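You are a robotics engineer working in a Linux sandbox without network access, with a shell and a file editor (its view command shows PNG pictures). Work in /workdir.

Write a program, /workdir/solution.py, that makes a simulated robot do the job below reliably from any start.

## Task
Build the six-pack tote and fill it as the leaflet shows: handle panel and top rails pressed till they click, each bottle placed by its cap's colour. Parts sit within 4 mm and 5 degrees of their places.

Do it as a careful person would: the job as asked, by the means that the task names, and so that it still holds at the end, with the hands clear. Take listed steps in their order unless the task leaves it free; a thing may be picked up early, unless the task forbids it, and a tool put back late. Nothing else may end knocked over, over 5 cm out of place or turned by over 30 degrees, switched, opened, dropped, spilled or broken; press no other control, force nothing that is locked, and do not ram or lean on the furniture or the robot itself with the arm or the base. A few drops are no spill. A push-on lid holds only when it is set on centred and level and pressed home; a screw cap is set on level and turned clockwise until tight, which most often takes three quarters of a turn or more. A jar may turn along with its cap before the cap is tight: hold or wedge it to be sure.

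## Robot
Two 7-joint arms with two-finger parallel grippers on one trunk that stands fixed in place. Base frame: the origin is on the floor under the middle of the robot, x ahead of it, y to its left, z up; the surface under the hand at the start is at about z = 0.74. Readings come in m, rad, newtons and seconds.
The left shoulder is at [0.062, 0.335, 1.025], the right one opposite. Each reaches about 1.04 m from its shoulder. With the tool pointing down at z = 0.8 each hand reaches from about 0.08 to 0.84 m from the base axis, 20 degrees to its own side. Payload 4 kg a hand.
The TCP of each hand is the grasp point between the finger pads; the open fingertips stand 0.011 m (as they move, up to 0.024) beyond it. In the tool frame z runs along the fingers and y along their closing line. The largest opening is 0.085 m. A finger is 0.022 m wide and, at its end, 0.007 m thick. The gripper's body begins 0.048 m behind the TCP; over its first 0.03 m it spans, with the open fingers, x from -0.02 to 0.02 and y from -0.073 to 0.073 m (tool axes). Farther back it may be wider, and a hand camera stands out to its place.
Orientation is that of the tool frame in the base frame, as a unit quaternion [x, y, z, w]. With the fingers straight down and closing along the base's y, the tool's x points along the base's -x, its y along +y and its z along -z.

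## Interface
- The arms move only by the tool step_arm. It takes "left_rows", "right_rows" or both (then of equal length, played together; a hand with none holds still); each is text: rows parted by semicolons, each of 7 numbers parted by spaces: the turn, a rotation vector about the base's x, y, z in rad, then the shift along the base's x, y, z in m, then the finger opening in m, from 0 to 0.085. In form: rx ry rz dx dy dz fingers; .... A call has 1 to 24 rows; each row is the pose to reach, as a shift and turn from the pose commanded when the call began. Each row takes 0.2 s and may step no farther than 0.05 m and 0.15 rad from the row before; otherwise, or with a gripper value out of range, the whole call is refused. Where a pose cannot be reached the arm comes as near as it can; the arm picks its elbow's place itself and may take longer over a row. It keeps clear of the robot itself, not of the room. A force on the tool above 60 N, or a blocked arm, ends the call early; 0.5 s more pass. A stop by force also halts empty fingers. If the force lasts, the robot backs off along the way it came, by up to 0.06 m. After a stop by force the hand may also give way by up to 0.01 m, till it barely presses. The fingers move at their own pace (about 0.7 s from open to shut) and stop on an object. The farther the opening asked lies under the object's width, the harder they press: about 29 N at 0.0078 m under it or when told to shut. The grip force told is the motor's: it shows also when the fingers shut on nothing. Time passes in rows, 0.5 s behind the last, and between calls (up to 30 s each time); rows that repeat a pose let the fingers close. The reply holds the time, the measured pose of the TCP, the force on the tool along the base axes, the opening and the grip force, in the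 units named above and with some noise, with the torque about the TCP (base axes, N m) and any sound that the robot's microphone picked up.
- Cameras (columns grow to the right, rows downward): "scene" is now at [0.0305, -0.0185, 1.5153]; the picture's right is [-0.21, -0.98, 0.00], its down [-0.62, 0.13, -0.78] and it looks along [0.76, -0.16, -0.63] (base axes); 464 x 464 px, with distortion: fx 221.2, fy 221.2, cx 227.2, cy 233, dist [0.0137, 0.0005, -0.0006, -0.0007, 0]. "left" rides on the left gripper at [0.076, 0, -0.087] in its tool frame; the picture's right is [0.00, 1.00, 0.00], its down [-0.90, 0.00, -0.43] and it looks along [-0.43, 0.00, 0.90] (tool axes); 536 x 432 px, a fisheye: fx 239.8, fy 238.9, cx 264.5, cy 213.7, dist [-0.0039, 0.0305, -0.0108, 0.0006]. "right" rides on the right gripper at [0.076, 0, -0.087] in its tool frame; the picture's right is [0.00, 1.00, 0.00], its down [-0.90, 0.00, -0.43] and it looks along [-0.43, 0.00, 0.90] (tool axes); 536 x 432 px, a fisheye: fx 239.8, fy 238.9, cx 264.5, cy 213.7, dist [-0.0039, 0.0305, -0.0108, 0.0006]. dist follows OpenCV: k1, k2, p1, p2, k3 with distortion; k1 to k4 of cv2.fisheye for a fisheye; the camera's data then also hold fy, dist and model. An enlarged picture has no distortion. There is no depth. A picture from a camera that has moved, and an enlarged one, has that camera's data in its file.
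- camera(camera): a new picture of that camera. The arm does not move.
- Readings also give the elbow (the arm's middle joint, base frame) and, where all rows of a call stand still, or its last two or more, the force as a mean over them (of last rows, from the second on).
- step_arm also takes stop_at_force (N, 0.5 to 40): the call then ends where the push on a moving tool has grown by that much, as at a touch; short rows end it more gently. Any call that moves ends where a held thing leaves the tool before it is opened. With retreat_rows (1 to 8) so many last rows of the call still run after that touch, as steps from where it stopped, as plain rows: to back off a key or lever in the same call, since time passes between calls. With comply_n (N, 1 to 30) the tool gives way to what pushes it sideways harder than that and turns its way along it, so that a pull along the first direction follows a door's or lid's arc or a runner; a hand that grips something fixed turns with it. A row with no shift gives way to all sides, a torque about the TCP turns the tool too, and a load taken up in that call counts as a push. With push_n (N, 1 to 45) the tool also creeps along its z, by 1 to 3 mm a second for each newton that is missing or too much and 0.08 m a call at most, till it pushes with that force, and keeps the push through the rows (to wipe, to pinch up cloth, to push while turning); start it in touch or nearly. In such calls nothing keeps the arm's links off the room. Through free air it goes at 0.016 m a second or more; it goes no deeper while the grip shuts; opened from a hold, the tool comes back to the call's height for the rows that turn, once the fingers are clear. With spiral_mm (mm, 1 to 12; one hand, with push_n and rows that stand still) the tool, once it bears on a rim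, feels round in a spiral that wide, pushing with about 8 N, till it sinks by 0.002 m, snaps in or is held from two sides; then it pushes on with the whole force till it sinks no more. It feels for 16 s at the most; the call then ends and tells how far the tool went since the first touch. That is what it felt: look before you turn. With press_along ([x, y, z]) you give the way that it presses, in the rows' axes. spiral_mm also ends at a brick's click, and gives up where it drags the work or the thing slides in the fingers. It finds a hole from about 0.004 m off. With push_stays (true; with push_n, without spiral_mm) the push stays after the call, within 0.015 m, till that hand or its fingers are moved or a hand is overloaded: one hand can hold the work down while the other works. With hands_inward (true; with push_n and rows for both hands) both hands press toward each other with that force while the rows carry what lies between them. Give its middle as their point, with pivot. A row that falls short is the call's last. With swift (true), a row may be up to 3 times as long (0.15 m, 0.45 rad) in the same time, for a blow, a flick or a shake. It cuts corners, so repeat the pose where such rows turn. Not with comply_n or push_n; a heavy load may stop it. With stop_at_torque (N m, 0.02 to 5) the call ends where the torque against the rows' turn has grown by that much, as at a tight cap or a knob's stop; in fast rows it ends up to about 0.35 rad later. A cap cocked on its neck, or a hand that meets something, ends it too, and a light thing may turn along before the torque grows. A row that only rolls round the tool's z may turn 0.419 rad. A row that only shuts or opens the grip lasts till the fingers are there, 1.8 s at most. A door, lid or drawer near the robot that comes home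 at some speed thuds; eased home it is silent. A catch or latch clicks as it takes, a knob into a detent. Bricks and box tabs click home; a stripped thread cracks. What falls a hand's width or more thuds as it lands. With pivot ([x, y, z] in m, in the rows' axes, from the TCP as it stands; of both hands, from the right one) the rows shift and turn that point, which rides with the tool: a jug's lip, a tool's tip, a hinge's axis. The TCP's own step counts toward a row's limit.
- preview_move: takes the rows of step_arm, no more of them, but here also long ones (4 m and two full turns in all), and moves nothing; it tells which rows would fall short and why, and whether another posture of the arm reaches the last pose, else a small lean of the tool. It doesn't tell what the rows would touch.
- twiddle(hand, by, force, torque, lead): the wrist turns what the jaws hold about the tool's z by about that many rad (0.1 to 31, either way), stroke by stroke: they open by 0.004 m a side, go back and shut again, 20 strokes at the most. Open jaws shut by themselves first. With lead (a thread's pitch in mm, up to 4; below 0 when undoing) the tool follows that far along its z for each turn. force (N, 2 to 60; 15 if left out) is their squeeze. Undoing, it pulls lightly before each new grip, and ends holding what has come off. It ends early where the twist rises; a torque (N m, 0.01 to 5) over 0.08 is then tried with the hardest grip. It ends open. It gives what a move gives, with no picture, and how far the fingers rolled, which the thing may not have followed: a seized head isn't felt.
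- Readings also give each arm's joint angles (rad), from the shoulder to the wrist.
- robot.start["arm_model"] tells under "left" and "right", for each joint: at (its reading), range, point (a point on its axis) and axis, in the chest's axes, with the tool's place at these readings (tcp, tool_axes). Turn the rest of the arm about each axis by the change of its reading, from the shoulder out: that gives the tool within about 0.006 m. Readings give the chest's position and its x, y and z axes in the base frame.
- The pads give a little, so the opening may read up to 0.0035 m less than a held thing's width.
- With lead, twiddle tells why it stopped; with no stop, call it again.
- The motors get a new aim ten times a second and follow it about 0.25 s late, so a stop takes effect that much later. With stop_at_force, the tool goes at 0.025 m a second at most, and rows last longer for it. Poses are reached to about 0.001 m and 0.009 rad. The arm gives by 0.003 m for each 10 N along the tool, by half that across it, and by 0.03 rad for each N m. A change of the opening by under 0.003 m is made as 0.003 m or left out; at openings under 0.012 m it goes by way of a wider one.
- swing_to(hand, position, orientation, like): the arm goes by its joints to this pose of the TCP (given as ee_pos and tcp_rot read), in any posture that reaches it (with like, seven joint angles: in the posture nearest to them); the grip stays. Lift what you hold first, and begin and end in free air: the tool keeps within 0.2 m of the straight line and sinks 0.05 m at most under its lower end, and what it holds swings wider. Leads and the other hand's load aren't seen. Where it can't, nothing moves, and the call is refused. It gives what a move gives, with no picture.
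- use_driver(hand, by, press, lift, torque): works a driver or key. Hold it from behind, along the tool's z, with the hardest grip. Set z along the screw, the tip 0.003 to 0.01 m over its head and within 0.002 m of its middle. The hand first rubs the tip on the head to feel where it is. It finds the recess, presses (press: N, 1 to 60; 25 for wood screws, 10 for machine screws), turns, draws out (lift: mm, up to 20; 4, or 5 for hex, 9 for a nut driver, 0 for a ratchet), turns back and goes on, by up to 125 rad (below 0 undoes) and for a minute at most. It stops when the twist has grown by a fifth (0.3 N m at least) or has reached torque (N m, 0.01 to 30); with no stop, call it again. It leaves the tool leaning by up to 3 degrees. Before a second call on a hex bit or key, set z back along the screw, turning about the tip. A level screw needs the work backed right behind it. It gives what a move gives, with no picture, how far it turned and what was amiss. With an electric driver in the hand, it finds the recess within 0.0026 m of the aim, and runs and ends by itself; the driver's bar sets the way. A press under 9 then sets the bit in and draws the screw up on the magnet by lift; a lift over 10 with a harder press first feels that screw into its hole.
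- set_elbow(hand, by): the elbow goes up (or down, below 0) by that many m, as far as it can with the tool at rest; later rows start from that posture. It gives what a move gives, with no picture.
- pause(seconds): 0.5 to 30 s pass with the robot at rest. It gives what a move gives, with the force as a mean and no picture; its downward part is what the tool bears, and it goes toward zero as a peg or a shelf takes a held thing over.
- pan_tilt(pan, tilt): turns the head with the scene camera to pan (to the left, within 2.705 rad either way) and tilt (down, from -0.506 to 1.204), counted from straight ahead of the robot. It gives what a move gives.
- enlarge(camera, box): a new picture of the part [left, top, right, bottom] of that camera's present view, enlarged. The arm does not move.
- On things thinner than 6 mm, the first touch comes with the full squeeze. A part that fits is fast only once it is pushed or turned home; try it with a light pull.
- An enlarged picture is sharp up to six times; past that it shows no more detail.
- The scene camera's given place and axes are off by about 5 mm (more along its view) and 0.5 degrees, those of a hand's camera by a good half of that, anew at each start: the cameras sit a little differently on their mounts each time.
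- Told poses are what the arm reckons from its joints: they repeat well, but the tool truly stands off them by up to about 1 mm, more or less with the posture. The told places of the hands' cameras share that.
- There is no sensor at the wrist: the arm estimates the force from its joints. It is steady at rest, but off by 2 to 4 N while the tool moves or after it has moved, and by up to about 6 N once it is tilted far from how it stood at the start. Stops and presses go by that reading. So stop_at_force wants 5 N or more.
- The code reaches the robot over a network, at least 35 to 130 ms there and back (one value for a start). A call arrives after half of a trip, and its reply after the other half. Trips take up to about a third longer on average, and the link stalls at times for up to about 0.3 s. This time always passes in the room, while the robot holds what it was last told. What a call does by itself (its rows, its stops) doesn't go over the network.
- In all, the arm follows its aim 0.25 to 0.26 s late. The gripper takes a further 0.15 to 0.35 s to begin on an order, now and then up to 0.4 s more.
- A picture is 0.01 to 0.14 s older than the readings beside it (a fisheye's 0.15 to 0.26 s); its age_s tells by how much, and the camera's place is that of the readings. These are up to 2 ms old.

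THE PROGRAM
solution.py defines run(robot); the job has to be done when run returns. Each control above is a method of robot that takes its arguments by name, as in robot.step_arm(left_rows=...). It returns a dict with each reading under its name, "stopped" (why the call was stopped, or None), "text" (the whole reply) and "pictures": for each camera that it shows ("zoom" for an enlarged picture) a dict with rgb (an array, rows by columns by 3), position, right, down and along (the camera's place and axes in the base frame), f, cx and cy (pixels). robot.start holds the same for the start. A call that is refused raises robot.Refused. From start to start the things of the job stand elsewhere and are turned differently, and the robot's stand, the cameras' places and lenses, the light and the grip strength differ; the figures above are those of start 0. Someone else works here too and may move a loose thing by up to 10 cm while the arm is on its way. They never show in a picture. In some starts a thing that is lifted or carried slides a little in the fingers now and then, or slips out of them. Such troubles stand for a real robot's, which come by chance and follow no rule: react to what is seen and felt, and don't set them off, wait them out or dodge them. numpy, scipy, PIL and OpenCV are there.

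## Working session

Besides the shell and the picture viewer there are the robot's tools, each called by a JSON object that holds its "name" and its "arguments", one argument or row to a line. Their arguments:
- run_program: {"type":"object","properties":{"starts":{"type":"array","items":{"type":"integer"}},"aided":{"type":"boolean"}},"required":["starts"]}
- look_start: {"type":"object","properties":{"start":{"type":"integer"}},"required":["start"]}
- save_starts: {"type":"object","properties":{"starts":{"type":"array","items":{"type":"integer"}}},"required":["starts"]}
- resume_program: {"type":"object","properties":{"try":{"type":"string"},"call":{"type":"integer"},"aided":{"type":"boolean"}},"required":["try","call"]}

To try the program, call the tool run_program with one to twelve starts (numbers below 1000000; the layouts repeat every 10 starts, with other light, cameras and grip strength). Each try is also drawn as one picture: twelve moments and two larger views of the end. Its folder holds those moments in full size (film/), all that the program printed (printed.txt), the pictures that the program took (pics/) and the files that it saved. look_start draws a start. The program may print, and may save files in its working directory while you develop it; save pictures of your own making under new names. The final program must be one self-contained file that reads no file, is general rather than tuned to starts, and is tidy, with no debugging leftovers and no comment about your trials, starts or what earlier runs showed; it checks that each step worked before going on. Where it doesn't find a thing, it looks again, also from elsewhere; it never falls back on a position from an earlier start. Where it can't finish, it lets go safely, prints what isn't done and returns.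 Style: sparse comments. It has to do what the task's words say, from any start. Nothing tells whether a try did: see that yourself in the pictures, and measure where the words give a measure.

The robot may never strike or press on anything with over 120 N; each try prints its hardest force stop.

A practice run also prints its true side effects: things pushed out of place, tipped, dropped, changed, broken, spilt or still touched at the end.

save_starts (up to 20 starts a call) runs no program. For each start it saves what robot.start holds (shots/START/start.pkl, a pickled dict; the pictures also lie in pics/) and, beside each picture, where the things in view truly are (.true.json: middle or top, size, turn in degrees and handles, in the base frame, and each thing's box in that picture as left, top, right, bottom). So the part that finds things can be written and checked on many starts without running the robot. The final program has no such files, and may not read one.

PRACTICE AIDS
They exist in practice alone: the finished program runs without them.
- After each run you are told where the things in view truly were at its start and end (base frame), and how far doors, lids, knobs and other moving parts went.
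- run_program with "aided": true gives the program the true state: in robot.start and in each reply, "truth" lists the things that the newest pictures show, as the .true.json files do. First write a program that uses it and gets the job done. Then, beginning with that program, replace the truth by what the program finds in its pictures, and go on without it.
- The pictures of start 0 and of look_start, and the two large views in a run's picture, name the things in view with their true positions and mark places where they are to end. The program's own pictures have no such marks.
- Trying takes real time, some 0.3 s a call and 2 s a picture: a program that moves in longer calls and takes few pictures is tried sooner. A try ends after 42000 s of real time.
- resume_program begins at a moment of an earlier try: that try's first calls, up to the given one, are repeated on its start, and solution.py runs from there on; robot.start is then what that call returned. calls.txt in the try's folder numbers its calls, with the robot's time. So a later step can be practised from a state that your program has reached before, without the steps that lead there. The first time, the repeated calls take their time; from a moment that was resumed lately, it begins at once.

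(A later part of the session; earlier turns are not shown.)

```bash
cd /workdir; cat src/g_bench.py; cat dev/head.py dev/m1.py dev/build.sh dev/rep.py dev/top.py dev/q.py dev/mont.py
```

```text
# ---------------------------------------------------------------- knowing where things are

ON_TABLE = spread(5, 5, 0.5, 0.1, 0.1, 3)
IN_RACK = spread(3, 0.7, 0.4, 0.6, 0.2, 0.4)
CAMERA_DOUBT = spread(0.6, 0.6, 0.8, 0.12, 0.12, 0.12)


class Bench:
    def __init__(self, robot):
        self.robot = robot
        self.arms = {name: Arm(robot, name) for name in HANDS}
        self.eyes = Eyes(robot, self.arms)
        self.things, self.height = [], 0.74

    def family(self, thing):
        root = thing.base or thing
        return [root] + [t for t in self.things if t.base is root]

    def around(self, *but):
        """The table and everything on it or held over it, but for these things."""
        return pieces_of(t for t in self.things if t not in but) + [(self.table, flat(0, 0, self.height - 5 * MM))]

    def other(self, arm):
        return next(a for a in self.arms.values() if a is not arm)

    def on_table(self, points, margin):
        return np.array([cv2.pointPolygonTest(self.rim, (float(p[0]), float(p[1])), True) > margin for p in points])

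    def travel(self, arm, goal, speed=0.04):
        other = self.other(arm)
        if arm.swivel(goal) and not arm.load and not arm.swivel(arm.aim):
            self.park(other)
            self.park(arm)
            arm.swing(pose((*goal[:2, 3], self.height + 0.34), goal[:3, :3]), OUTWARD)
        stops = route(arm, goal, self.around(arm.load) + other.pieces())
        if not stops and apart(other.aim, other.rest)[0] > 5:
            self.travel(other, other.rest)
            stops = route(arm, goal, self.around(arm.load) + other.pieces())
        if not stops:
            raise Trouble(f"the {arm.name} arm has no free way")
        for stop in stops:
            stopped = arm.move(stop, speed=speed)
            distance, angle = apart(arm.T, stop)
            note("went", arm.name, len(stops), stop, arm.q)
            if stopped or distance > 5 or angle > 2.5:
                arm.aim = arm.T
                raise Trouble(f"the {arm.name} arm did not arrive: {stopped}")
            arm.raise_elbow()

    def park(self, arm):
        if apart(arm.aim, arm.rest)[0] > 5:
            self.travel(arm, arm.rest)
        if arm.wound:
            arm.swing(arm.rest)

    def find_table(self):
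        view = self.eyes.look("scene")
        places = grid(np.array([0.8, 0]), 0.96, 0.012)
        points = np.c_[places, np.full(len(places), self.height)][np.abs(places[:, 0] - 0.8) < 0.5]
        self.eyes.balance(view, points)
        pixels = view.project(points)
        blue = (view.likeness(view.colours(pixels), "table") > 0.5) & view.inside(pixels)
        mask = cv2.morphologyEx(blue.reshape(-1, 161).astype(np.uint8), cv2.MORPH_OPEN, np.ones((3, 3)))
        count, labels, stats, _ = cv2.connectedComponentsWithStats(cv2.dilate(mask, np.ones((5, 5))))
        if count < 2:
            raise Trouble("the table is not in view")
        top = points[(labels * mask).ravel() == 1 + stats[1:, cv2.CC_STAT_AREA].argmax()]
        self.rim = cv2.boxPoints(cv2.minAreaRect(top[:, :2].astype(np.float32)))
        self.table = Shape().solid([(*corner / MM, z) for corner in self.rim for z in (-40, 0)])
        self.top = points[self.on_table(points, 0.01)]

    def overview(self):
        corners = apply(flat(0, 0, self.height), self.table.hull)
        return self.eyes.look("scene", np.vstack([corners, corners + 0.15 * UP]))

    def seek(self, things, view, places, others):
        """Searches a view for things that move as one; tells how well they match."""
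        body = Body(LEAFLET_FOOT, things[0].T) if things[0].pieces is LEAFLET else together(things)
        period = 1 if things[0].round else 360 if len(things) > 1 else 84 if body.pieces is LEAFLET_FOOT else 180
        yaws = yaw_of(body.T) + np.arange(-period / 2, period / 2, 6) + (period == 1) / 2
        match = search(body, view, places, yaws, others)
        put(things, body.T)
        return match

    def measure(self, things, views, doubt=ON_TABLE, reach=(6, 2, 1.2)):
        """Fits things that move as one; tells what share of their edges is found."""
        body = together(things, doubt * (1, 1, 1, 1, 1, 0.001) if things[0].round else doubt)
        fit(views, [body], self.around(*things), reach, CAMERA_DOUBT if len(views) > 1 else None)
        if body.support > 0.4:
            put(things, body.T)
        return body.support * (body.seen > 15)

    def locate(self, thing):
        """Finds a thing afresh with the scene camera, near where it last was."""
        things = self.family(thing)
        corners = together(things).corners()
        view = self.eyes.look("scene", corners, 0.04)
        if self.measure(things, [view], reach=(12, 4, 1.5)) > (0.5 if thing.round else 0.6):
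            return True
        places, before = grid(things[0].T[:3, 3], 0.132, 0.012), things[0].T
        match = self.seek(things, self.eyes.look("scene", corners, 0.14), places[self.on_table(places, 0)], self.around(*things)[:-1])
        if match > 0.3 and self.measure(things, [self.eyes.look("scene", together(things).corners(), 0.02)]) > 0.45:
            return True
        put(things, before)
        return False

    def survey(self):
        for arm in self.arms.values():
            arm.send([shifted(arm.aim, s * ((0.42, 0.3 * arm.side, 1.15) - arm.aim[:3, 3])) for s in np.linspace(0, 1, 15)[1:]])
            arm.swing(arm.rest)
        self.find_table()
        x, y, z = self.top.mean(0) - self.eyes.place("scene")[:3, 3]
        self.robot.pan_tilt(pan=np.arctan2(y, x), tilt=np.arctan2(-z, np.hypot(x, y)))
        self.find_table()

        def rack(name, shape, kinds, pitch, foot):
            base = Thing(name, shape, level)
            return [base] + [part(kind, level @ flat(0, (i - (len(kinds) - 1) / 2) * pitch, foot, 0), base)
                             for i, kind in enumerate(kinds)]

        level = flat(*self.top.mean(0))
        self.floor = Thing("floor", FLOOR, shifted(level, FLOOR_HEIGHT * MM * UP))
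        self.leaflet = Thing("leaflet", LEAFLET, level)
        groups = [[self.floor], [self.leaflet],
                  rack("panel rack", PANEL_RACK, [CROSS_DIVIDER] * 2 + [END_PANEL] * 2 + [HANDLE_PANEL], 0.038, 0.018),
                  rack("slat rack", SLAT_RACK, [PLAIN] * 2 + [NAMED] * 2 + [PLAIN] * 2, 0.034, 0.006)]
        groups += [[part(kind, level)] for kind in 2 * list(BOTTLES.values()) + 2 * [TOP_RAIL]]
        view = self.overview()
        taken = self.top[view.likeness(view.colours(view.project(self.top)), "table") < 0.5, :2]
        for things in groups:
            match = self.seek(things, view, taken, pieces_of(self.things))
            note("found", things[0].name, round(match, 2), things[0].T)
            if match < 0.3:
                raise Trouble(f"a {things[0].name} is not to be seen")
            self.things += things
        self.floor.T = self.floor.T @ flat(0, 0, 0, wrap(yaw_of(self.floor.T), 180) - yaw_of(self.floor.T))
        self.calibrate()
        for things in groups:
            if not self.locate(things[0]):
                note("unsure", things[0].name)

    def calibrate(self):
        """Looks at the floor from several sides to learn how the cameras sit on their mounts."""
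        sightings = []

        def sight(view):
            self.eyes.balance(view, self.top)
            body = Body(FLOOR, self.floor.T, spread(10, 10, 8, 1, 1, 2))
            fit([view], [body], self.around(self.floor), (20, 6, 2, 1.2))
            note("sight", view.camera, body.support, body.seen, body.T)
            if body.support > 0.6 and body.seen > 40:
                sightings.append((view, body))

        sight(self.eyes.look("scene", self.floor.corners(), 0.03))
        seen_from = self.eyes.place("scene")
        for arm in self.arms.values():
            for heading, lean, height in ((20 * arm.side - 20, 45, 0.14), (-95 * arm.side, 25, 0.17), (-20 * arm.side, 10, 0.17)):
                T = backed(pose(self.floor.T[:3, 3], pointing(heading, lean)), height)
                while arm.posture(T)[0] > LONGEST - 0.02:
                    T = shifted(T, -0.01 * unit((arm.wrist(T) - arm.shoulder) * (1, 1, 0)))
                while gap(hand_at(T, WIDE), self.around(), 0.04) < 0.035:
                    T = shifted(T, (-0.005, 0, 0.01))
                self.travel(arm, T)
                sight(self.eyes.look(arm.name))
            self.park(arm)
        if any(sum(view.camera == name for view, _ in sightings) < 2 for name in HANDS):
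            raise Trouble("the hand cameras do not find the floor")
        T = self.eyes.calibrate(sightings, self.floor.T)
        self.height = T[2, 3] - FLOOR_HEIGHT * MM
        change = self.eyes.place("scene") @ inv(seen_from)
        for thing in self.things:
            if not thing.base:
                to = change @ thing.T
                put(self.family(thing), flat(*to[:2, 3], self.height, yaw_of(to)))
        self.rim = apply(change, np.c_[self.rim, np.full(4, self.height)])[:, :2].astype(np.float32)
        self.floor.T = flat(*T[:3, 3], yaw_of(T))
        note("calibrated", self.floor.T, *[np.r_[m[:3] / MM, m[3:] / DEG] for m in self.eyes.mount.values()])

    def read_leaflet(self):
        """The cap colours of the plan from above, far row first, each row from the left."""
        for _ in range(3):
            spots = apply(self.leaflet.T @ LEANING, [(x * MM, 0, z * MM) for z in (61.6, 30.2) for x in (-97.5, -125.7, -154)])
            view = self.eyes.look("scene", spots, 0.04)
            maps = np.dstack([cv2.GaussianBlur(view.likeness(view.image, c), (0, 0), 2) for c in CAPS])
            shifts = grid(np.zeros(2), 30, 2)
            marks = view.colours(view.project(spots) + shifts[:, None], maps)
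            marks = marks[marks.max(2).sum(1).argmax()]
            colours = [CAPS[i] for i in marks.argmax(1)]
            note("leaflet", colours, marks.max(1))
            if marks.max(1).min() > 0.3 and sorted(colours) == sorted(2 * CAPS):
                return colours
            self.locate(self.leaflet)
        raise Trouble("the leaflet cannot be read")


# ---- dev only
import pickle as _pk, time as _time, traceback as _tb
np.set_printoptions(precision=2, suppress=True, linewidth=220)
class Recorder:
    def __init__(self, robot):
        self._r, self.start, self.Refused, self.log, self.t = robot, robot.start, robot.Refused, [], 0
    def __getattr__(self, name):
        def call(**kw):
            r = getattr(self._r, name)(**kw)
            self.t = r.get('t', self.t)
            slim = dict(r); slim['pictures'] = {k: {a: b for a, b in p.items() if a != 'rgb'} for k, p in (r.get('pictures') or {}).items()}
            self.log.append((name, kw, slim))
            if r.get('stopped'): note('STOP', name, r['stopped'][:110])
            extra = [l for l in r['text'].splitlines() if name not in ('camera', 'enlarge') and not l.startswith(('t:', 'left_', 'right_', 'chest', 'head pan', 'stopped', 'left joints allow', 'right joints allow'))]
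            extra = [l for l in extra if name != 'set_elbow']
            if extra: note('TEXT', ' / '.join(extra)[:300])
            return r
        return call
    def save(self):
        _pk.dump(dict(start=self.start, log=self.log), open('log.pkl', 'wb'))
_rec, _out = [None], [None]
def _fmt(x):
    if isinstance(x, np.ndarray) and x.shape == (4, 4):
        return '[%.1f %.1f %.1f|%.2f %.2f %.2f]' % (*(x[:3, 3] / MM), *Rotation.from_matrix(x[:3, :3]).as_euler('xyz', degrees=True))
    if isinstance(x, (float, np.floating)): return '%.2f' % x
    return str(x)
def note(*a):
    r = _rec[0]
    print('%4d %4.0f' % ((len(r.log), r.t) if r else (0, 0)), *map(_fmt, a), file=_out[0], flush=True)
def run(robot):
    rec = _rec[0] = Recorder(robot); _out[0] = open('notes.txt', 'w')
    try: main(rec)
    except Exception: note(_tb.format_exc()); print(_tb.format_exc()[-200:])
    finally: rec.save(); _out[0].close()
def _named():
    out = {}
    for k, v in globals().items():
        if isinstance(v, (Shape, Kind, type)) or k in ('LEAFLET', 'LEAFLET_FOOT'): out[k] = v
    for c in CAPS:
        out['B' + c] = BOTTLES[c]; out['P' + c] = bottle_pieces(c)
    return out
def save_state(job, tag):
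    ids = {id(v): k for k, v in _named().items() if not isinstance(v, type) or v.__module__ == Job.__module__}; ids[id(job.robot)] = 'robot'
    class P(_pk.Pickler):
        def persistent_id(self, o): return ids.get(id(o))
    for v in job.eyes.lens.values(): v.image = None; v.picture = {k: x for k, x in v.picture.items() if k != 'rgb'}
    P(open('state_%s.pkl' % tag, 'wb')).dump(job); note('STATE', tag)
def load_state(path, robot):
    names = dict(_named(), robot=robot)
    class U(_pk.Unpickler):
        def persistent_load(self, k): return names[k]
    return U(open(path, 'rb')).load()
RESUME, LAST = None, 99
def main(robot):
    if RESUME:
        job = load_state(RESUME, robot)
    else:
        job = Job(robot); job.survey(); job.colours = job.read_leaflet(); job.done = -1; save_state(job, 's')
    if job.done < 0:
        job.make_room(); job.done = 0; save_state(job, 0)
    steps = WOODWORK + RAILS + [(BOTTLES[job.colours[i]], CELLS[i]) for i in (1, 0, 2, 4, 3, 5)]
    for kind, seat in steps[job.done:LAST]:
        job.fit_part(kind, seat); job.done += 1; save_state(job, job.done)
    for a in job.arms.values(): job.park(a)
#!/bin/sh
cd /workdir; cat src/[a-y]_*.py dev/head.py "$@" > solution.py; python3 -m pyflakes solution.py 2>/dev/null; python3 -c "import ast;ast.parse(open('solution.py').read())"
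# replay harness: exec(open('dev/rep.py').read()); robot=Replay('runs/..'); then call job code
exec(open('/workdir/dev/off.py').read())
exec(open('/workdir/dev/head.py').read())
import os
class Done(BaseException): pass
class Replay:
    class Refused(Exception): pass
    def __init__(self,folder,upto=1e9):
        d=pickle.load(open(folder+'/log.pkl','rb')); self.start,self.all=d['start'],d['log']; self.log=[]; self.t=0; self.upto=upto
        self.files=[f for f in sorted(glob.glob(folder+'/pics/*.png'),key=lambda f:int(os.path.basename(f).split('_')[0])) if not os.path.basename(f).startswith('000')]
        k=0; self.file_of={}
        for i,(n,kw,r) in enumerate(self.all):
            for c in r['pictures']:
                self.file_of[i,c]=self.files[k] if k<len(self.files) else None; k+=1
        _rec[0]=self
    def pic(self,i):
        c,p=list(self.all[i][2]['pictures'].items())[0]; return dict(p,rgb=cv2.imread(self.file_of[i,c])[...,::-1].copy())
    def __getattr__(self,name):
        def call(**kw):
            i=len(self.log)
            if i>=min(len(self.all),self.upto): raise Done()
            n,k,r=self.all[i]
            if n!=name: print('DIVERGED at',i,n,name); raise Done()
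            self.log.append(n); self.t=r.get('t',self.t); r=dict(r); r['pictures']={c:self.pic(i) for c in r['pictures']}
            return r
        return call
FITS=[]
_fit=fit
def fit(views,bodies,others=(),*a,**k):
    pre=[b.T.copy() for b in bodies]; vpre=[v.T.copy() for v in views]; r=_fit(views,bodies,others,*a,**k)
    FITS.append(dict(call=len(_rec[0].log),views=views,bodies=[Body(b.pieces,b.T,b.doubt) for b in bodies],pre=pre,vpre=vpre,others=list(others),a=a,k=k,support=[(round(float(b.support),2),b.seen) for b in bodies])); del FITS[:-14]
    return r
def drawfit(f,s=2):
    return [draw(v,f['bodies'],f['others'],s,1/v.white.mean()) for v in f['views']]
exec(open('/workdir/dev/rep.py').read())
COL={'wood':(120,180,220),'green':(60,140,40),'rack':(40,70,110),'paper':(230,230,230),'red':(40,40,220),'yellow':(0,220,240),'blue':(220,90,30),'glass':(20,40,60),'None':(150,150,150)}
def top(pieces,rim=None,s=560,extra=()):
    im=np.full((int(.85*s),int(1.5*s),3),255,np.uint8)
    P=lambda p:np.round(np.c_[(0.62-np.asarray(p)[:,1])*s,(1.2-np.asarray(p)[:,0])*s]).astype(np.int32)
    if rim is not None: cv2.fillConvexPoly(im,P(rim),(200,190,170))
    for x in np.arange(.4,1.21,.1): cv2.line(im,(0,int((1.2-x)*s)),(im.shape[1],int((1.2-x)*s)),(220,220,220)); cv2.putText(im,'%.1f'%x,(0,int((1.2-x)*s)),0,.4,0)
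    for y in np.arange(-.8,.61,.1): cv2.line(im,(int((.62-y)*s),0),(int((.62-y)*s),im.shape[0]),(220,220,220)); cv2.putText(im,'%.1f'%y,(int((.62-y)*s),im.shape[0]-3),0,.35,0)
    L=[(apply(T,c),sh.colour) for sh,T in pieces for c in sh.corners]
    for c,col in sorted(L,key=lambda l:l[0][:,2].max()):
        h=cv2.convexHull(P(c)); cv2.fillConvexPoly(im,h,COL.get(str(col),(150,150,150))); cv2.polylines(im,[h],True,(0,0,0),1)
    return im
class Stub:
    def __init__(self,start): self.start=start
def world(folder,cls=None):
    w=pickle.load(open(folder+'/world.pkl','rb')); st=pickle.load(open(folder+'/log.pkl','rb'))['start']
    b=(cls or Bench)(Stub(st)); b.rim,b.height=w['rim'],w['height']
    b.table=Shape().solid([(*c/MM,z) for c in b.rim for z in (-40,0)])
    kinds={k.name:k for k in [END_PANEL,CROSS_DIVIDER,HANDLE_PANEL,PLAIN,NAMED,TOP_RAIL,*BOTTLES.values()]}
    shapes={'floor':FLOOR,'leaflet':LEAFLET,'panel rack':PANEL_RACK,'slat rack':SLAT_RACK}
    b.things=[part(kinds[n],T) if n in kinds else Thing(n,shapes[n],T) for n,T,_ in w['things']]
    for t,(_,_,i) in zip(b.things,w['things']): t.base=None if i is None else b.things[i]
    b.floor,b.leaflet=b.things[:2]
    g=grid(np.array([.8,0]),.96,.012); g=np.c_[g,np.full(len(g),b.height)]; b.top=g[b.on_table(g,.01)]
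    for a in b.arms.values(): a.T=a.aim=a.rest; a.elbow=a.posture(a.T)[1]
    return b
exec(open('/workdir/dev/rep.py').read())
import sys
r=Replay(sys.argv[1]); lo,hi=int(sys.argv[2]),int(sys.argv[3])
arms={h:Arm(r,h) for h in HANDS}
for i,(n,kw,rep) in enumerate(r.all):
    if lo<=i+1<=hi and n in('step_arm','swing_to','set_elbow'):
        h=kw.get('hand') or ('left' if 'left_rows' in kw else 'right'); a=arms[h]; a.read(rep)
        z=a.T[:3,2]; rows=kw.get(h+'_rows','').count(';')+1
        print(i+1,n[:5],h[0],rows,(a.T[:3,3]/MM).round().astype(int),'h%.0f l%.0f'%(np.arctan2(a.T[0,1],-a.T[1,1])/DEG,np.arccos(-z[2])/DEG),'q',a.q.round(2),'el',a.elbow.round(2),'nom',np.round(a.posture(a.T)[2][4:],1))
import sys,pickle,cv2,numpy as np
def mont(ims,out,cols=2,size=700):
    t=[]
    for im in ims:
        s=size/max(im.shape[:2]); im=cv2.resize(im,None,fx=s,fy=s,interpolation=cv2.INTER_CUBIC if s>1 else cv2.INTER_AREA)
        t.append(im)
    H=max(i.shape[0] for i in t); W=max(i.shape[1] for i in t)
    t=[cv2.copyMakeBorder(i,0,H-i.shape[0],0,W-i.shape[1],cv2.BORDER_CONSTANT) for i in t]
    while len(t)%cols: t.append(t[0]*0)
    cv2.imwrite(out,np.vstack([np.hstack(t[i:i+cols]) for i in range(0,len(t),cols)]))
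def load(n):
    if n.endswith('.png') or n.endswith('.jpg'): return cv2.imread(n)
    return np.ascontiguousarray(pickle.load(open(n+'.pkl','rb'))['pic']['rgb'][...,::-1])
if __name__=='__main__':
    mont([load(n) for n in sys.argv[4:]],sys.argv[1],int(sys.argv[2]),int(sys.argv[3]))
```

```bash
cd /workdir; cat src/h_job.py
```

```text
# ---------------------------------------------------------------- the job

IN_HAND = spread(4, 0.5, 4, 0.4, 3, 0.4)
IN_TOTE = spread(0.6, 0.5, 0.3, 0.4, 0.2, 0.3)
GROOVED = (HANDLE_PANEL, PLAIN, NAMED)
WOODWORK = ([(END_PANEL, flat(0, END_AT * MM, 0, 180)), (END_PANEL, flat(0, -END_AT * MM, 0))]
            + [(CROSS_DIVIDER, flat(0, side * DIVIDER_AT * MM, 0)) for side in (-1, 1)] + [(HANDLE_PANEL, flat(0, 0, 0, 90))]
            + [(kind, flat(side * SLAT_AT * MM, 0, level * SLAT_HEIGHT * MM, 90))
               for level, kind in enumerate((PLAIN, NAMED, PLAIN)) for side in (1, -1)])
RAILS = [(TOP_RAIL, flat(0, side * END_AT * MM, WALL * MM)) for side in (-1, 1)]
CELLS = [flat(x * MM, y * MM, 0) for x in (36, -36) for y in (70, 0, -70)]


def likes(kind, T):
    """The poses in which a part looks the same as at T."""
    yaws = range(0, 360, 15) if kind in BOTTLES.values() else [0] if kind is END_PANEL else [0, 180]
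    return [(T @ flat(0, 0, 0, yaw), 0) for yaw in yaws]


def fingertips(thing, headings, leans):
    """Tool poses, in a thing's frame, with the fingertips on the middle of its top."""
    top = max(apply(T, shape.hull)[:, 2].max() for shape, T in thing.pieces) * UP
    return [(pose(top, pointing(heading, lean)) @ pose((0.011 * (lean > 0), 0, -0.011)), lean / 100)
            for heading, lean in product(headings, leans)]


def tilted(T, point, degrees, axis="y"):
    """T turned about one of its own points."""
    return T @ pose(point, turn(axis, degrees)) @ pose(-np.asarray(point))


class Job(Bench):
    def loose(self, kind):
        return [t for t in self.things if t.kind is kind and t.seat is None]

    def standing(self, thing):
        return Stage([(thing.T, 0)], self.around(thing), [thing.kind.wide, thing.kind.thickness], 0.03, (0, OUTWARD))

    def seated(self, kind, T, obstacles):
        return Stage(likes(kind, T), obstacles, [kind.loose, kind.thickness], kind.entry + 0.02)

    def choose(self, holds, first, last):
        return choose(self.arms.values(), holds, first, last)

    # ------------------------------------------------------------ making room

    def clearance(self, pieces):
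        """A function that tells how far points on the table are from these pieces and from its edge."""
        def cells(points):
            return np.clip((np.asarray(points)[..., :2] - (0.2, -1.2)) / 0.003, 0, (399, 799)).round().astype(np.int32)

        free = np.zeros((800, 400), np.uint8)
        cv2.fillConvexPoly(free, cells(self.rim), 1)
        for shape, T in pieces:
            cv2.fillConvexPoly(free, cv2.convexHull(cells(apply(T, shape.hull))), 0)
        distance = cv2.distanceTransform(free, cv2.DIST_L2, 5) * 0.003
        return lambda points: distance[cells(points)[..., 1], cells(points)[..., 0]]

    def work_place(self):
        """A pose for the floor at which the arms reach all of the tote."""
        clear = self.clearance(pieces_of(t for t in self.things if t is not self.floor and t.kind is not TOP_RAIL))
        left, right = self.arms["left"], self.arms["right"]

        def mark(T):
            way = min(clear(apply(between(self.floor.T, T, s), FLOOR.wires)).min() for s in (0.25, 0.5, 0.75))
            reach = min(left.slack(T @ pose((0, END_AT * MM, 0.125), pointing(0, 0))),
                        right.slack(T @ pose((SLAT_AT * MM, 0, 0.16), pointing(90, 7))))
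            return (3 * min(way, 0.008) + 3 * min(clear(apply(T, FLOOR.wires)).min(), 0.028) + 2 * min(reach, 0.035)
                    - 0.1 * apart(T, self.floor.T)[0] * MM)

        return max((flat(*place, self.floor.T[2, 3], yaw_of(self.floor.T)) for place in grid(self.floor.T[:3, 3], 0.24, 0.008)
                    if 0.55 < place[0] < 0.68 and abs(place[1] + 0.15) < 0.12), key=mark)

    def drag_plan(self, thing, goals):
        holds = fingertips(thing, (0, 180) if thing is self.floor else (90, -90), (10, 20, 30, 40, 50, 58))
        return self.choose(holds, Stage([(thing.T, 0)], self.around(thing), [WIDE], 0.04),
                           Stage(goals, self.around(thing), [WIDE], 0.04))

    def drag(self, thing, plan):
        """Slides a flat thing over the table under two fingertips."""
        arm = plan.arm
        self.approach(thing, plan, WIDE)
        touch = thing.T @ plan.grasp
        arm.move(shifted(touch, 6 * MM * UP))
        if not arm.move(shifted(touch, -8 * MM * UP), speed=0.001, stop_at_force=6):
            arm.move(shifted(touch, 0.05 * UP))
            raise Trouble(f"the fingers did not feel the {thing.name}")
        force = arm.force
        arm.move(shifted(arm.aim, -2.5 * MM * UP))
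        note("drag", (arm.T - touch)[:3, 3] / MM, arm.force - force)
        arm.move(plan.goal @ inv(thing.T) @ arm.aim, speed=0.008)
        note("drag", arm.force - force)
        arm.move(shifted(arm.aim, 0.045 * UP))
        thing.T = plan.goal
        found = self.measure([thing], [self.eyes.look(arm.name)], ON_TABLE * 3, (25, 8, 3, 1.2))
        note("dragged", thing.name, found, plan.goal, thing.T)
        if found < 0.6:
            self.find(thing)

    def rail_plan(self, rail, floor, keep_free):
        """A way to bring a rail to a free place from which it can later be put on the tote at this floor pose."""
        others = [t for t in self.things if t not in (rail, self.floor)]
        clear = self.clearance(pieces_of(others) + keep_free)
        later = (self.around(rail, self.floor, *(t for t in others if t.base)) + [(FLOOR, floor)]
                 + [(kind.pieces, floor @ seat) for kind, seat in WOODWORK])
        last, line = self.seated(TOP_RAIL, floor @ RAILS[0][1], later), np.outer(np.linspace(-0.08, 0.08, 9), (1, 0, 0))
        if clear(apply(rail.T, line)).min() > 0.022 and self.choose(
                grasps(TOP_RAIL), Stage([(rail.T, 0)], later, [TOP_RAIL.wide], 0.03), last):
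            return None, None
        places, spots = grid(rail.T[:3, 3], 0.4, 0.016), []
        for yaw in yaw_of(rail.T) + np.arange(-90, 90, 15):
            rooms = clear(places[:, None] + apply(flat(0, 0, 0, yaw), line)[:, :2]).min(1)
            spots += [(flat(*place, self.height, yaw), 3 * np.linalg.norm(place - rail.T[:2, 3]) + 20 * max(0.045 - room, 0)
                       + abs(yaw - yaw_of(rail.T)) / 200) for place, room in zip(places, rooms) if room > 0.025 and place[0] < 0.86]
        spots.sort(key=lambda spot: spot[1])
        here, table = self.standing(rail), Stage([], self.around(rail), [TOP_RAIL.loose], 0.03)
        table.poses = spots[:40]
        lift = self.choose(grasps(TOP_RAIL), here, table)
        if not lift:
            spots = [(T, cost) for T, cost in spots if apart(T, rail.T)[1] < 65 and all(
                clear(apply(between(rail.T, T, s), line)).min() > 0.016 for s in (0.25, 0.5, 0.75))]
        for _ in range(12):
            then = self.choose(grasps(TOP_RAIL), Stage(spots[:120], later, [TOP_RAIL.wide], 0.03), last)
            if then:
                table.poses = likes(TOP_RAIL, then.start)
                plan = self.choose(grasps(TOP_RAIL), here, table) if lift else self.drag_plan(rail, [(then.start, 0)])
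                if plan:
                    return plan, bool(lift)
            spots = [(T, cost) for T, cost in spots if max(apart(T, then.start)[0] / 30, apart(T, then.start)[1] / 10) > 1
                     ] if then else spots[120:]
        raise Trouble("there is no place for a top rail")

    def stow(self, rail, floor, keep_free):
        for _ in range(4):
            plan, lift = self.rail_plan(rail, floor, keep_free)
            if not plan:
                return
            note("stow", lift, plan.arm.name, plan.start, plan.goal, plan.grasp)
            if lift:
                self.take(rail, plan)
                self.put_down(plan.arm, plan.goal)
            else:
                self.drag(rail, plan)
        raise Trouble("a top rail does not come within reach")

    def make_room(self):
        """Draws the floor and the rails to where the arms can work on them."""
        for _ in range(4):
            goal = self.work_place()
            note("work place", goal)
            if apart(goal, self.floor.T)[0] < 13:
                break
            swept = [(FLOOR, between(self.floor.T, goal, s)) for s in np.linspace(0, 1, 5)]
            for rail in self.loose(TOP_RAIL):
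                if gap(rail.placed(), swept) < 0.012:
                    self.stow(rail, goal, swept)
            plan = self.drag_plan(self.floor, [(goal, 0)])
            if not plan:
                raise Trouble("the floor is out of reach")
            self.drag(self.floor, plan)
        for rail in self.loose(TOP_RAIL):
            self.stow(rail, self.floor.T, self.floor.placed())

    # ------------------------------------------------------------ taking and putting

    def find(self, thing):
        for arm in self.arms.values():
            self.park(arm)
        if not self.locate(thing):
            raise Trouble(f"the {thing.name} is not to be seen")

    def approach(self, thing, plan, opening):
        """Brings the hand over a thing and measures it from there."""
        arm, before = plan.arm, thing.T
        arm.grip(opening)
        self.travel(arm, shifted(thing.T @ plan.grasp, 0.045 * UP))
        family = self.family(thing)
        views = [self.eyes.look(arm.name), self.eyes.look("scene", together(family).corners())]
        found = self.measure(family, views)
        alone = self.measure([thing], views, IN_RACK, (3, 1.2)) if thing.base else found
        note("approach", thing.name, found, alone, offset(before, thing.T) / spread(1, 1, 1, 1, 1, 1))
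        if min(found, alone) < 0.5:
            self.find(thing)
            raise Trouble(f"the {thing.name} was not where it had been")

    def take(self, thing, plan):
        arm, kind = plan.arm, thing.kind
        self.approach(thing, plan, kind.wide)
        T = thing.T @ plan.grasp
        arm.move(shifted(T, 0.04 * UP))
        if arm.move(T, speed=0.005, stop_at_force=8):
            arm.move(shifted(T, 0.045 * UP))
            raise Trouble(f"the fingers met something on the way to the {thing.name}")
        width = arm.grip(0)
        note("took", width / MM, arm.squeeze, offset(T, arm.T) / spread(1, 1, 1, 1, 1, 1))
        if not -4 * MM < width - kind.thickness < (7 if thing.round else 2) * MM:
            arm.grip(kind.wide)
            arm.move(shifted(T, 0.045 * UP))
            raise Trouble(f"the fingers did not close on the {thing.name}")
        arm.load, arm.hold = thing, inv(arm.T) @ thing.T
        across = arm.hold[1, :3] @ plan.grasp[:3, 3] + arm.hold[1, 3]
        arm.hold = pose((0, -across, 0)) @ arm.hold
        thing.origin, thing.base = (thing.T, thing.base), None
        arm.move(shifted(arm.aim, 0.03 * UP), speed=0.008)

    def release(self, arm):
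        thing, arm.load = arm.load, None
        arm.grip(thing.kind.loose)
        arm.move(shifted(arm.aim, 0.045 * UP), speed=0.01)

    def put_down(self, arm, T):
        thing = arm.load
        self.travel(arm, shifted(T, 0.025 * UP) @ inv(arm.hold), 0.025)
        arm.carry(shifted(T, -1 * MM * UP), speed=0.003, stop_at_force=6)
        self.release(arm)
        thing.T = flat(*thing.T[:2, 3], T[2, 3], yaw_of(thing.T))
        if self.measure([thing], [self.eyes.look(arm.name)]) < 0.5:
            self.find(thing)

    # ------------------------------------------------------------ fitting parts

    def place_of(self, kind, seat):
        """The pose of a seat, going by the end panels where they hold the part."""
        T = self.floor.T @ seat
        ends = {t.seat[1, 3] > 0: t.T @ inv(t.seat) for t in self.things if t.kind is END_PANEL and t.seat is not None}
        if kind is TOP_RAIL:
            return ends[seat[1, 3] > 0] @ seat
        if kind in GROOVED:
            a, b = (apply(ends[side > 0], (seat[0, 3], side * END_AT * MM, WALL * MM)) for side in (-1, 1))
            along = (b - a) * np.sign(seat[1, 0])
            return flat(*(a + b)[:2] / 2, T[2, 3], np.arctan2(along[1], along[0]) / DEG)
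        return T

    def watch(self, holder, goal):
        """Brings the other hand's camera to where it best sees the held part meet the tote."""
        arm, held = self.other(holder), holder.load
        marks = self.marks(held, goal)
        holder_eye = self.eyes.place(holder.name)[:3, 3]
        things = pieces_of(self.things) + holder.pieces()
        seen = [~hidden(holder_eye, points, things, -0.7 * MM) for points in marks]
        standing = self.around() + holder.pieces() + holder.pieces(goal @ inv(holder.hold))
        options = []
        for target, heading, lean, distance in product([p.mean(0) for p in marks[::2]], range(0, 360, 20), (20, 35, 50, 65, 78), (0.1, 0.16)):
            T = pose(target, pointing(heading, lean)) @ pose((-0.03, 0, -distance))
            if arm.slack(T) > 0.02 and not arm.swivel(T):
                camera = T @ self.eyes.riding[arm.name]
                mark = 0
                for points, known in zip(marks, seen):
                    sight = unit(points - camera[:3, 3])
                    fresh = np.linalg.norm(np.cross(sight, unit(points - holder_eye)), axis=1)
                    shown = ~hidden(camera[:3, 3], points, things + hand_at(T, arm.width)[:1], -0.7 * MM) & (sight @ camera[:3, 2] > 0.7)
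                    mark += np.sqrt(np.sum(shown * np.where(known, fresh, 1.3) / np.linalg.norm(points - camera[:3, 3], axis=1)))
                options.append((mark - abs(arm.twist(T)) / 40, T))
        tries = 0
        for mark, T in sorted(options, key=lambda option: -option[0]):
            if gap(arm.pieces(T), standing, 0.035) > 0.03 and tries < 3:
                tries += 1
                if route(arm, T, self.around() + holder.pieces()):
                    note("watch", mark, T)
                    return self.travel(arm, T)

    def marks(self, held, goal):
        """Points of the held part, and of the tote, round each end of the edge that goes in first."""
        own, tote = (np.vstack([apply(T, shape.wires) for shape, T in pieces])
                     for pieces in (held.placed(), pieces_of(self.family(self.floor))))
        half, marks = held.pieces[0][0].hull[:, 0].max(), []
        for side in (-1, 1):
            spot = apply(goal, (side * half, 0, held.kind.entry))
            for points in (own, tote):
                marks.append(points[np.argsort(np.linalg.norm(points - spot, axis=1))[:40:2]])
        return marks

    def sight(self, thing, goal, reach, holder=None):
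        """Measures the tote and a part over or in it, in the same pictures."""
        tote = [t for t in self.family(self.floor) if t is not thing]
        marks = np.vstack(self.marks(thing, goal))
        views = [self.eyes.look("scene", np.vstack([thing.corners(), together(tote).corners()]))]
        for name, arm in self.arms.items():
            if apart(arm.aim, arm.rest)[0] > 50:
                eye = self.eyes.place(name)[:3, 3]
                shown = marks[~hidden(eye, marks, pieces_of(self.things) + hand_at(arm.T, arm.width)[:1], -0.7 * MM)]
                views.append(self.eyes.look(name, shown if reach < 5 and len(shown) > 8 else None, 0.02))
        grip = pose(inv(holder.hold)[:3, 3]) if holder else np.eye(4)
        doubt = spread(3, 3, 3, 2, 2, 0.001) if thing.round else IN_HAND if holder else spread(1.5, 1.5, 2, 1, 1, 1)
        body = Body([(shape, inv(grip) @ T) for shape, T in thing.pieces], thing.T @ grip, doubt)
        whole = together(tote, ON_TABLE * 0.5)
        fit(views, [whole, body], self.around(thing, *tote), (reach, 2, 1.2), CAMERA_DOUBT)
        note("sight", whole.support, whole.seen, body.support, body.seen, offset(self.floor.T, whole.T) / spread(1, 1, 1, 1, 1, 1),
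             offset(thing.T @ grip, body.T) / spread(1, 1, 1, 1, 1, 1))
        if min(whole.support, body.support) < 0.4:
            return False
        put(tote, whole.T)
        ends = [t for t in tote if t.kind is END_PANEL]
        if holder and thing.kind in GROOVED + (TOP_RAIL,):
            bodies = [Body(END, self.floor.T @ t.seat, IN_TOTE) for t in ends]
            fit(views, bodies + [body], self.around(thing, *ends), (2, 1.2))
            for end, fitted in zip(ends, bodies):
                end.T = fitted.T
                note("  end", fitted.support, fitted.seen, offset(self.floor.T @ end.seat, end.T) / spread(1, 1, 1, 1, 1, 1))
        thing.T = body.T @ inv(grip)
        if holder:
            holder.hold = inv(holder.T) @ thing.T
        return True

    def arrive(self, arm, T):
        """Brings the load down to a pose, again and again till it is there exactly."""
        for _ in range(4):
            arm.carry(shifted(T, 7 * MM * UP), T, T, speed=0.004)
            miss = np.abs(apply(T, arm.load.pieces[0][0].hull) - apply(arm.load.T, arm.load.pieces[0][0].hull))[:, :2].max()
            note("arrive", miss / MM, offset(T, arm.load.T) / spread(1, 1, 1, 1, 1, 1))
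            if miss < 0.35 * MM:
                break

    def off_seat(self, thing, T):
        """How far the corners of a part are off their places: sideways, and the highest."""
        misses = apply(thing.T, thing.pieces[0][0].hull) - apply(T, thing.pieces[0][0].hull)
        return np.linalg.norm(misses[:, :2], axis=1).max(), misses[:, 2].max()

    def thread(self, arm, seat, shake):
        """Sets a slat or the handle panel into the grooves, one end after the other; tells whether both are in."""
        thing = arm.load
        side = np.sign(apply(inv(thing.T), self.eyes.place(arm.name)[:3, 3])[0] - inv(arm.hold)[0, 3])
        corner = np.array([side * 107.5 * MM, 0, 0])

        def at(height, inward, tilt):
            return tilted(self.place_of(thing.kind, seat) @ pose((-side * inward * MM, 0, (WALL + height) * MM)), corner, side * tilt)

        self.arrive(arm, at(3, 1.5, 2.6))
        if not self.sight(thing, self.place_of(thing.kind, seat), 2, arm):
            return False
        self.arrive(arm, at(2, 1.5, 2.6))
        sway = np.array([0, 1, 0, -1] * 3) * shake
        stopped = arm.carry(*[at(0.5 - 0.4 * i, 1.5, 2.6) @ pose((0, s, 0)) for i, s in enumerate(sway)], at(-4.5, 1.5, 2.6),
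                            stop_at_force=8)
        stopped = stopped or arm.carry(at(-4.5, -1.3, 2.6), at(-4.5, -1.3, 1.5), *[
            tilted(at(-4.5, -1.3, 1.3 - 0.11 * i), corner, s / 0.215 / DEG, "z") for i, s in enumerate(sway)], at(-5, -1, 0),
            speed=0.003, stop_at_force=10)
        note("thread", stopped, offset(at(0, 0, 0), thing.T) / spread(1, 1, 1, 1, 1, 1))
        return (self.sight(thing, self.place_of(thing.kind, seat), 8, arm)
                and self.off_seat(thing, self.place_of(thing.kind, seat))[1] < (WALL - 2) * MM)

    def insert(self, arm, seat):
        thing, kind = arm.load, arm.load.kind
        for attempt in range(5):
            goal = self.place_of(kind, seat)
            if attempt:
                arm.move(shifted(arm.aim, (goal[2, 3] + kind.entry + 0.012 - thing.corners()[:, 2].min() * 0 - thing.T[2, 3]) * UP), speed=0.008)
            else:
                self.travel(arm, shifted(goal, (kind.entry + 0.02) * UP) @ inv(arm.hold), 0.03)
                self.watch(arm, goal)
            if not self.sight(thing, goal, 12, arm):
                continue
            if kind in GROOVED:
                if not self.thread(arm, seat, min(attempt, 2) * 0.7 * MM):
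                    continue
            else:
                self.arrive(arm, shifted(self.place_of(kind, seat), (kind.entry + 4 * MM) * UP))
                if not self.sight(thing, goal, 2, arm):
                    continue
                self.arrive(arm, shifted(self.place_of(kind, seat), (kind.entry + 3 * MM) * UP))
            goal = self.place_of(kind, seat)
            force = arm.force
            stopped = arm.carry(shifted(goal, -1 * MM * UP), speed=0.004, stop_at_force=10)
            note("down", stopped, offset(goal, thing.T) / spread(1, 1, 1, 1, 1, 1), arm.force - force)
            if self.sight(thing, goal, 8, arm):
                sideways, high = self.off_seat(thing, self.place_of(kind, seat))
                note("seat", sideways / MM, high / MM)
                if sideways < 3 * MM and high < (7 if kind in (HANDLE_PANEL, TOP_RAIL) else 2) * MM:
                    return
        raise Trouble(f"the {kind.name} does not go in")

    def press(self, thing):
        """Presses a part home with the closed fingertips till it clicks."""
        holds = [(backed(T, 0.013), cost * 5) for T, cost in fingertips(thing, range(0, 360, 90), (0, 8, 16, 24))]
        stage = Stage([(thing.T, 0)], self.around(thing), [0], 0.03)
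        plan = self.choose(holds, stage, stage)
        arm, touch = plan.arm, thing.T @ plan.grasp
        self.park(self.other(arm))
        arm.grip(0)
        self.travel(arm, shifted(touch, 0.02 * UP))
        force = arm.force
        note("touch", arm.move(shifted(touch, -0.008 * UP), speed=0.002, stop_at_force=6), (arm.T - touch)[:3, 3] / MM, arm.force - force)
        for _ in range(14):
            arm.move(shifted(arm.aim, -1.5 * MM * UP))
            note("press", (arm.T - touch)[:3, 3] / MM, arm.force - force, arm.heard)
            if (arm.force - force)[2] > 50 or (force - arm.force)[2] > 50:
                break
        arm.move(shifted(touch, 0.04 * UP), speed=0.01)

    def fit_part(self, kind, seat):
        last = self.seated(kind, self.place_of(kind, seat), self.around())
        plans = [(self.choose(grasps(kind), self.standing(thing), last), thing) for thing in self.loose(kind)]
        plans = [pair for pair in plans if pair[0]]
        if not plans:
            raise Trouble(f"no {kind.name} can be brought to its place")
        plan, thing = min(plans, key=lambda pair: pair[0].cost)
        arm = plan.arm
        note("PLAN", kind.name, arm.name, plan.cost, plan.start @ plan.grasp, plan.goal @ plan.grasp)
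        seat = min((T for T, _ in likes(kind, seat)), key=lambda T: apart(self.floor.T @ T, plan.goal)[1])
        self.park(self.other(arm))
        self.take(thing, plan)
        self.insert(arm, seat)
        self.release(arm)
        thing.base, thing.seat = self.floor, seat
        self.sight(thing, self.place_of(kind, seat), 5)
        note("PLACED", kind.name, offset(self.floor.T @ seat, thing.T) / spread(1, 1, 1, 1, 1, 1))
        if kind in (HANDLE_PANEL, TOP_RAIL):
            self.press(thing)
            self.sight(thing, self.place_of(kind, seat), 5)
            note("PRESSED", kind.name, offset(self.floor.T @ seat, thing.T) / spread(1, 1, 1, 1, 1, 1))
        thing.T = self.floor.T @ seat
```

```bash
cd /workdir; cat runs/012_start1/notes.txt | cut -c1-220 | grep -v went | head -70; ls runs/012_start1 runs/012_start1/film
```

```text
   8   26 found floor 0.94 [723.0 -180.0 756.0|0.00 0.00 4.80]
   8   26 found leaflet 0.64 [972.0 -90.0 740.0|0.00 0.00 -10.95]
   8   26 found panel rack 0.80 [694.0 100.0 740.0|0.00 0.00 10.20]
   8   26 found slat rack 0.76 [653.0 -452.0 740.0|0.00 0.00 -159.15]
   8   26 found yellow-capped bottle 0.76 [577.0 314.0 740.0|0.00 0.00 0.00]
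   8   26 found red-capped bottle 0.73 [871.0 -700.0 740.0|0.00 0.00 0.00]
   8   26 found blue-capped bottle 0.60 [914.0 350.0 740.0|0.00 0.00 0.00]
   8   26 found yellow-capped bottle 0.65 [668.0 -632.0 740.0|0.00 0.00 0.00]
   8   26 found red-capped bottle 0.64 [697.0 303.0 740.0|0.00 0.00 0.00]
   8   26 found blue-capped bottle 0.54 [572.0 -628.0 740.0|0.00 0.00 0.00]
   8   26 found top rail 0.74 [574.0 -108.0 740.0|0.00 0.00 -90.90]
   8   26 found top rail 0.67 [869.0 -180.0 740.0|0.00 0.00 80.25]
   9   26 sight scene 1.00 366 [714.0 -179.4 761.2|-0.37 -0.19 4.17]
  13   41 sight left 0.98 246 [719.0 -164.7 751.5|-0.03 -0.16 5.07]
  16   49 sight left 1.00 208 [718.6 -161.7 751.8|-0.02 0.20 5.03]
  18   53 sight left 1.00 229 [717.1 -163.9 753.0|-0.12 0.03 4.99]
  21   62 sight right 1.00 212 [721.9 -166.2 747.9|0.18 -0.04 4.46]
  26   73 sight right 1.00 222 [719.6 -165.3 749.2|-0.00 -0.02 4.37]
  28   76 sight right 1.00 221 [717.0 -164.0 747.7|-0.07 -0.14 4.54]
  29   80 calibrated [719.6 -164.2 755.9|0.00 0.00 4.78] [-3.77 -1.81  5.54 -0.22 -0.69 -0.15] [ 0.51 -0.27 -8.13  0.03  0.01 -0.3 ] [-0.6  -2.06 -3.86 -0.04 -0.09  0.23]
  45   80 unsure blue-capped bottle
  48   80 leaflet ['yellow', 'red', 'blue', 'yellow', 'red', 'blue'] [1.   0.99 0.91 1.   1.   0.93]
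  48   80 STATE s
  48   80 work place [623.8 -148.3 755.9|0.00 0.00 4.79]
  48   80 stow True left [571.0 -96.1 739.9|0.00 -0.00 -89.01] [539.0 79.9 739.9|0.00 0.00 -89.01] [8.0 0.0 26.0|180.00 0.00 0.00]
  52   92 approach top rail 0.73 0.73 [-0.49 -1.3  -0.14  0.   -0.01 -0.06]
  55   96 took 18.00 29.70 [ 0.07 -0.8  -0.08  0.24  0.07  0.04]
  65  112 approach floor 1.00 1.00 [-0.73 -0.31 -0.05  0.01 -0.02 -0.06]
  67  117 STOP step_arm stopped in row 11 (right hand): the force on the tool changed by as much as was asked; the commanded pose now 
  68  118 drag [ 0.54 -0.29 -0.12] [-1.4 -0.5  3.3]
  69  122 drag [2.5 0.7 3.4]
  71  122 dragged floor 0.44 [623.8 -148.3 755.9|0.00 0.00 4.79] [636.6 -170.9 755.0|0.03 0.03 4.85]
  78  134 work place [620.8 -147.9 755.5|0.00 0.00 4.52]
  82  141 approach floor 1.00 1.00 [-0.11  1.2   0.02  0.02 -0.02  0.01]
  84  145 STOP step_arm stopped in row 10 (right hand): the force on the tool changed by as much as was asked; the commanded pose now 
  85  146 drag [0.13 0.28 0.1 ] [-0.6 -0.2  2.1]
  86  149 drag [ 2.3 -0.1  3.1]
  88  150 dragged floor 0.42 [620.8 -147.9 755.5|0.00 0.00 4.52] [634.9 -169.9 755.1|-0.00 -0.00 3.72]
  92  154 work place [619.2 -147.5 755.5|0.00 0.00 4.21]
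  96  160 approach floor 1.00 1.00 [-0.25 -0.88 -0.15  0.   -0.02 -0.06]
  98  165 STOP step_arm stopped in row 12 (right hand): the force on the tool changed by as much as was asked; the commanded pose now 
  99  165 drag [-0.03  0.14  0.26] [-1.6 -0.4  3.5]
 100  169 drag [1.1 0.1 3.3]
 102  170 dragged floor 0.42 [619.2 -147.5 755.5|0.00 0.00 4.21] [635.1 -169.5 756.8|-0.02 -0.05 4.55]
 106  174 work place [625.6 -155.2 756.6|0.00 0.00 4.18]
 110  180 approach floor 1.00 1.00 [ 0.33 -0.5  -0.41  0.   -0.01 -0.05]
 112  184 STOP step_arm stopped in row 11 (right hand): the force on the tool changed by as much as was asked; the commanded pose now 
 113  185 drag [ 0.05 -0.13 -0.52] [-0.9 -0.5  2.6]
 114  188 drag [ 2.3 -1.1  2. ]
 116  190 dragged floor 0.38 [625.6 -155.2 756.6|0.00 0.00 4.18] [625.6 -155.2 756.6|0.00 0.00 4.18]
 120  194 stow False right [863.3 -161.0 739.7|0.02 -0.00 77.50] [847.3 -305.0 739.9|0.00 0.00 47.50] [0.0 -4.0 27.0|180.00 -30.00 -90.00]
 124  201 approach top rail 0.86 0.86 [ 0.03  1.56 -0.04  0.04 -0.01 -0.02]
 126  205 STOP step_arm stopped in row 12 (right hand): the force on the tool changed by as much as was asked; the commanded pose now 
 127  206 drag [ 0.5  -0.12  0.07] [ 0.5 -0.4  2. ]
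 129  212 drag [-0.4  0.5  1.3]
 131  213 dragged top rail 0.54 [847.3 -305.0 739.9|0.00 0.00 47.50] [842.1 -299.9 739.1|0.03 -0.01 59.87]
 135  218 STATE 0
 135  218 Traceback (most recent call last):
  File "solution.py", line 1670, in run
    try: main(rec)
         ~~~~^^^^^
  File "solution.py", line 1701, in main
    job.fit_part(kind, seat); job.done += 1; save_state(job, job.done)
    ~~~~~~~~~~~~^^^^^^^^^^^^
  File "solution.py", line 1622, in fit_part
    raise Trouble(f"no {kind.name} can be brought to its place")
<run_path>.Trouble: no end panel can be brought to its place

runs/012_start1:
calls.txt
film
film.png
log.pkl
notes.txt
pics
printed.txt
solution.py
state_0.pkl
state_s.pkl

runs/012_start1/film:
00_0s.png
01_24s.png
02_33s.png
03_53s.png
04_72s.png
05_86s.png
06_105s.png
07_121s.png
08_145s.png
09_174s.png
10_195s.png
11_218s.png
```

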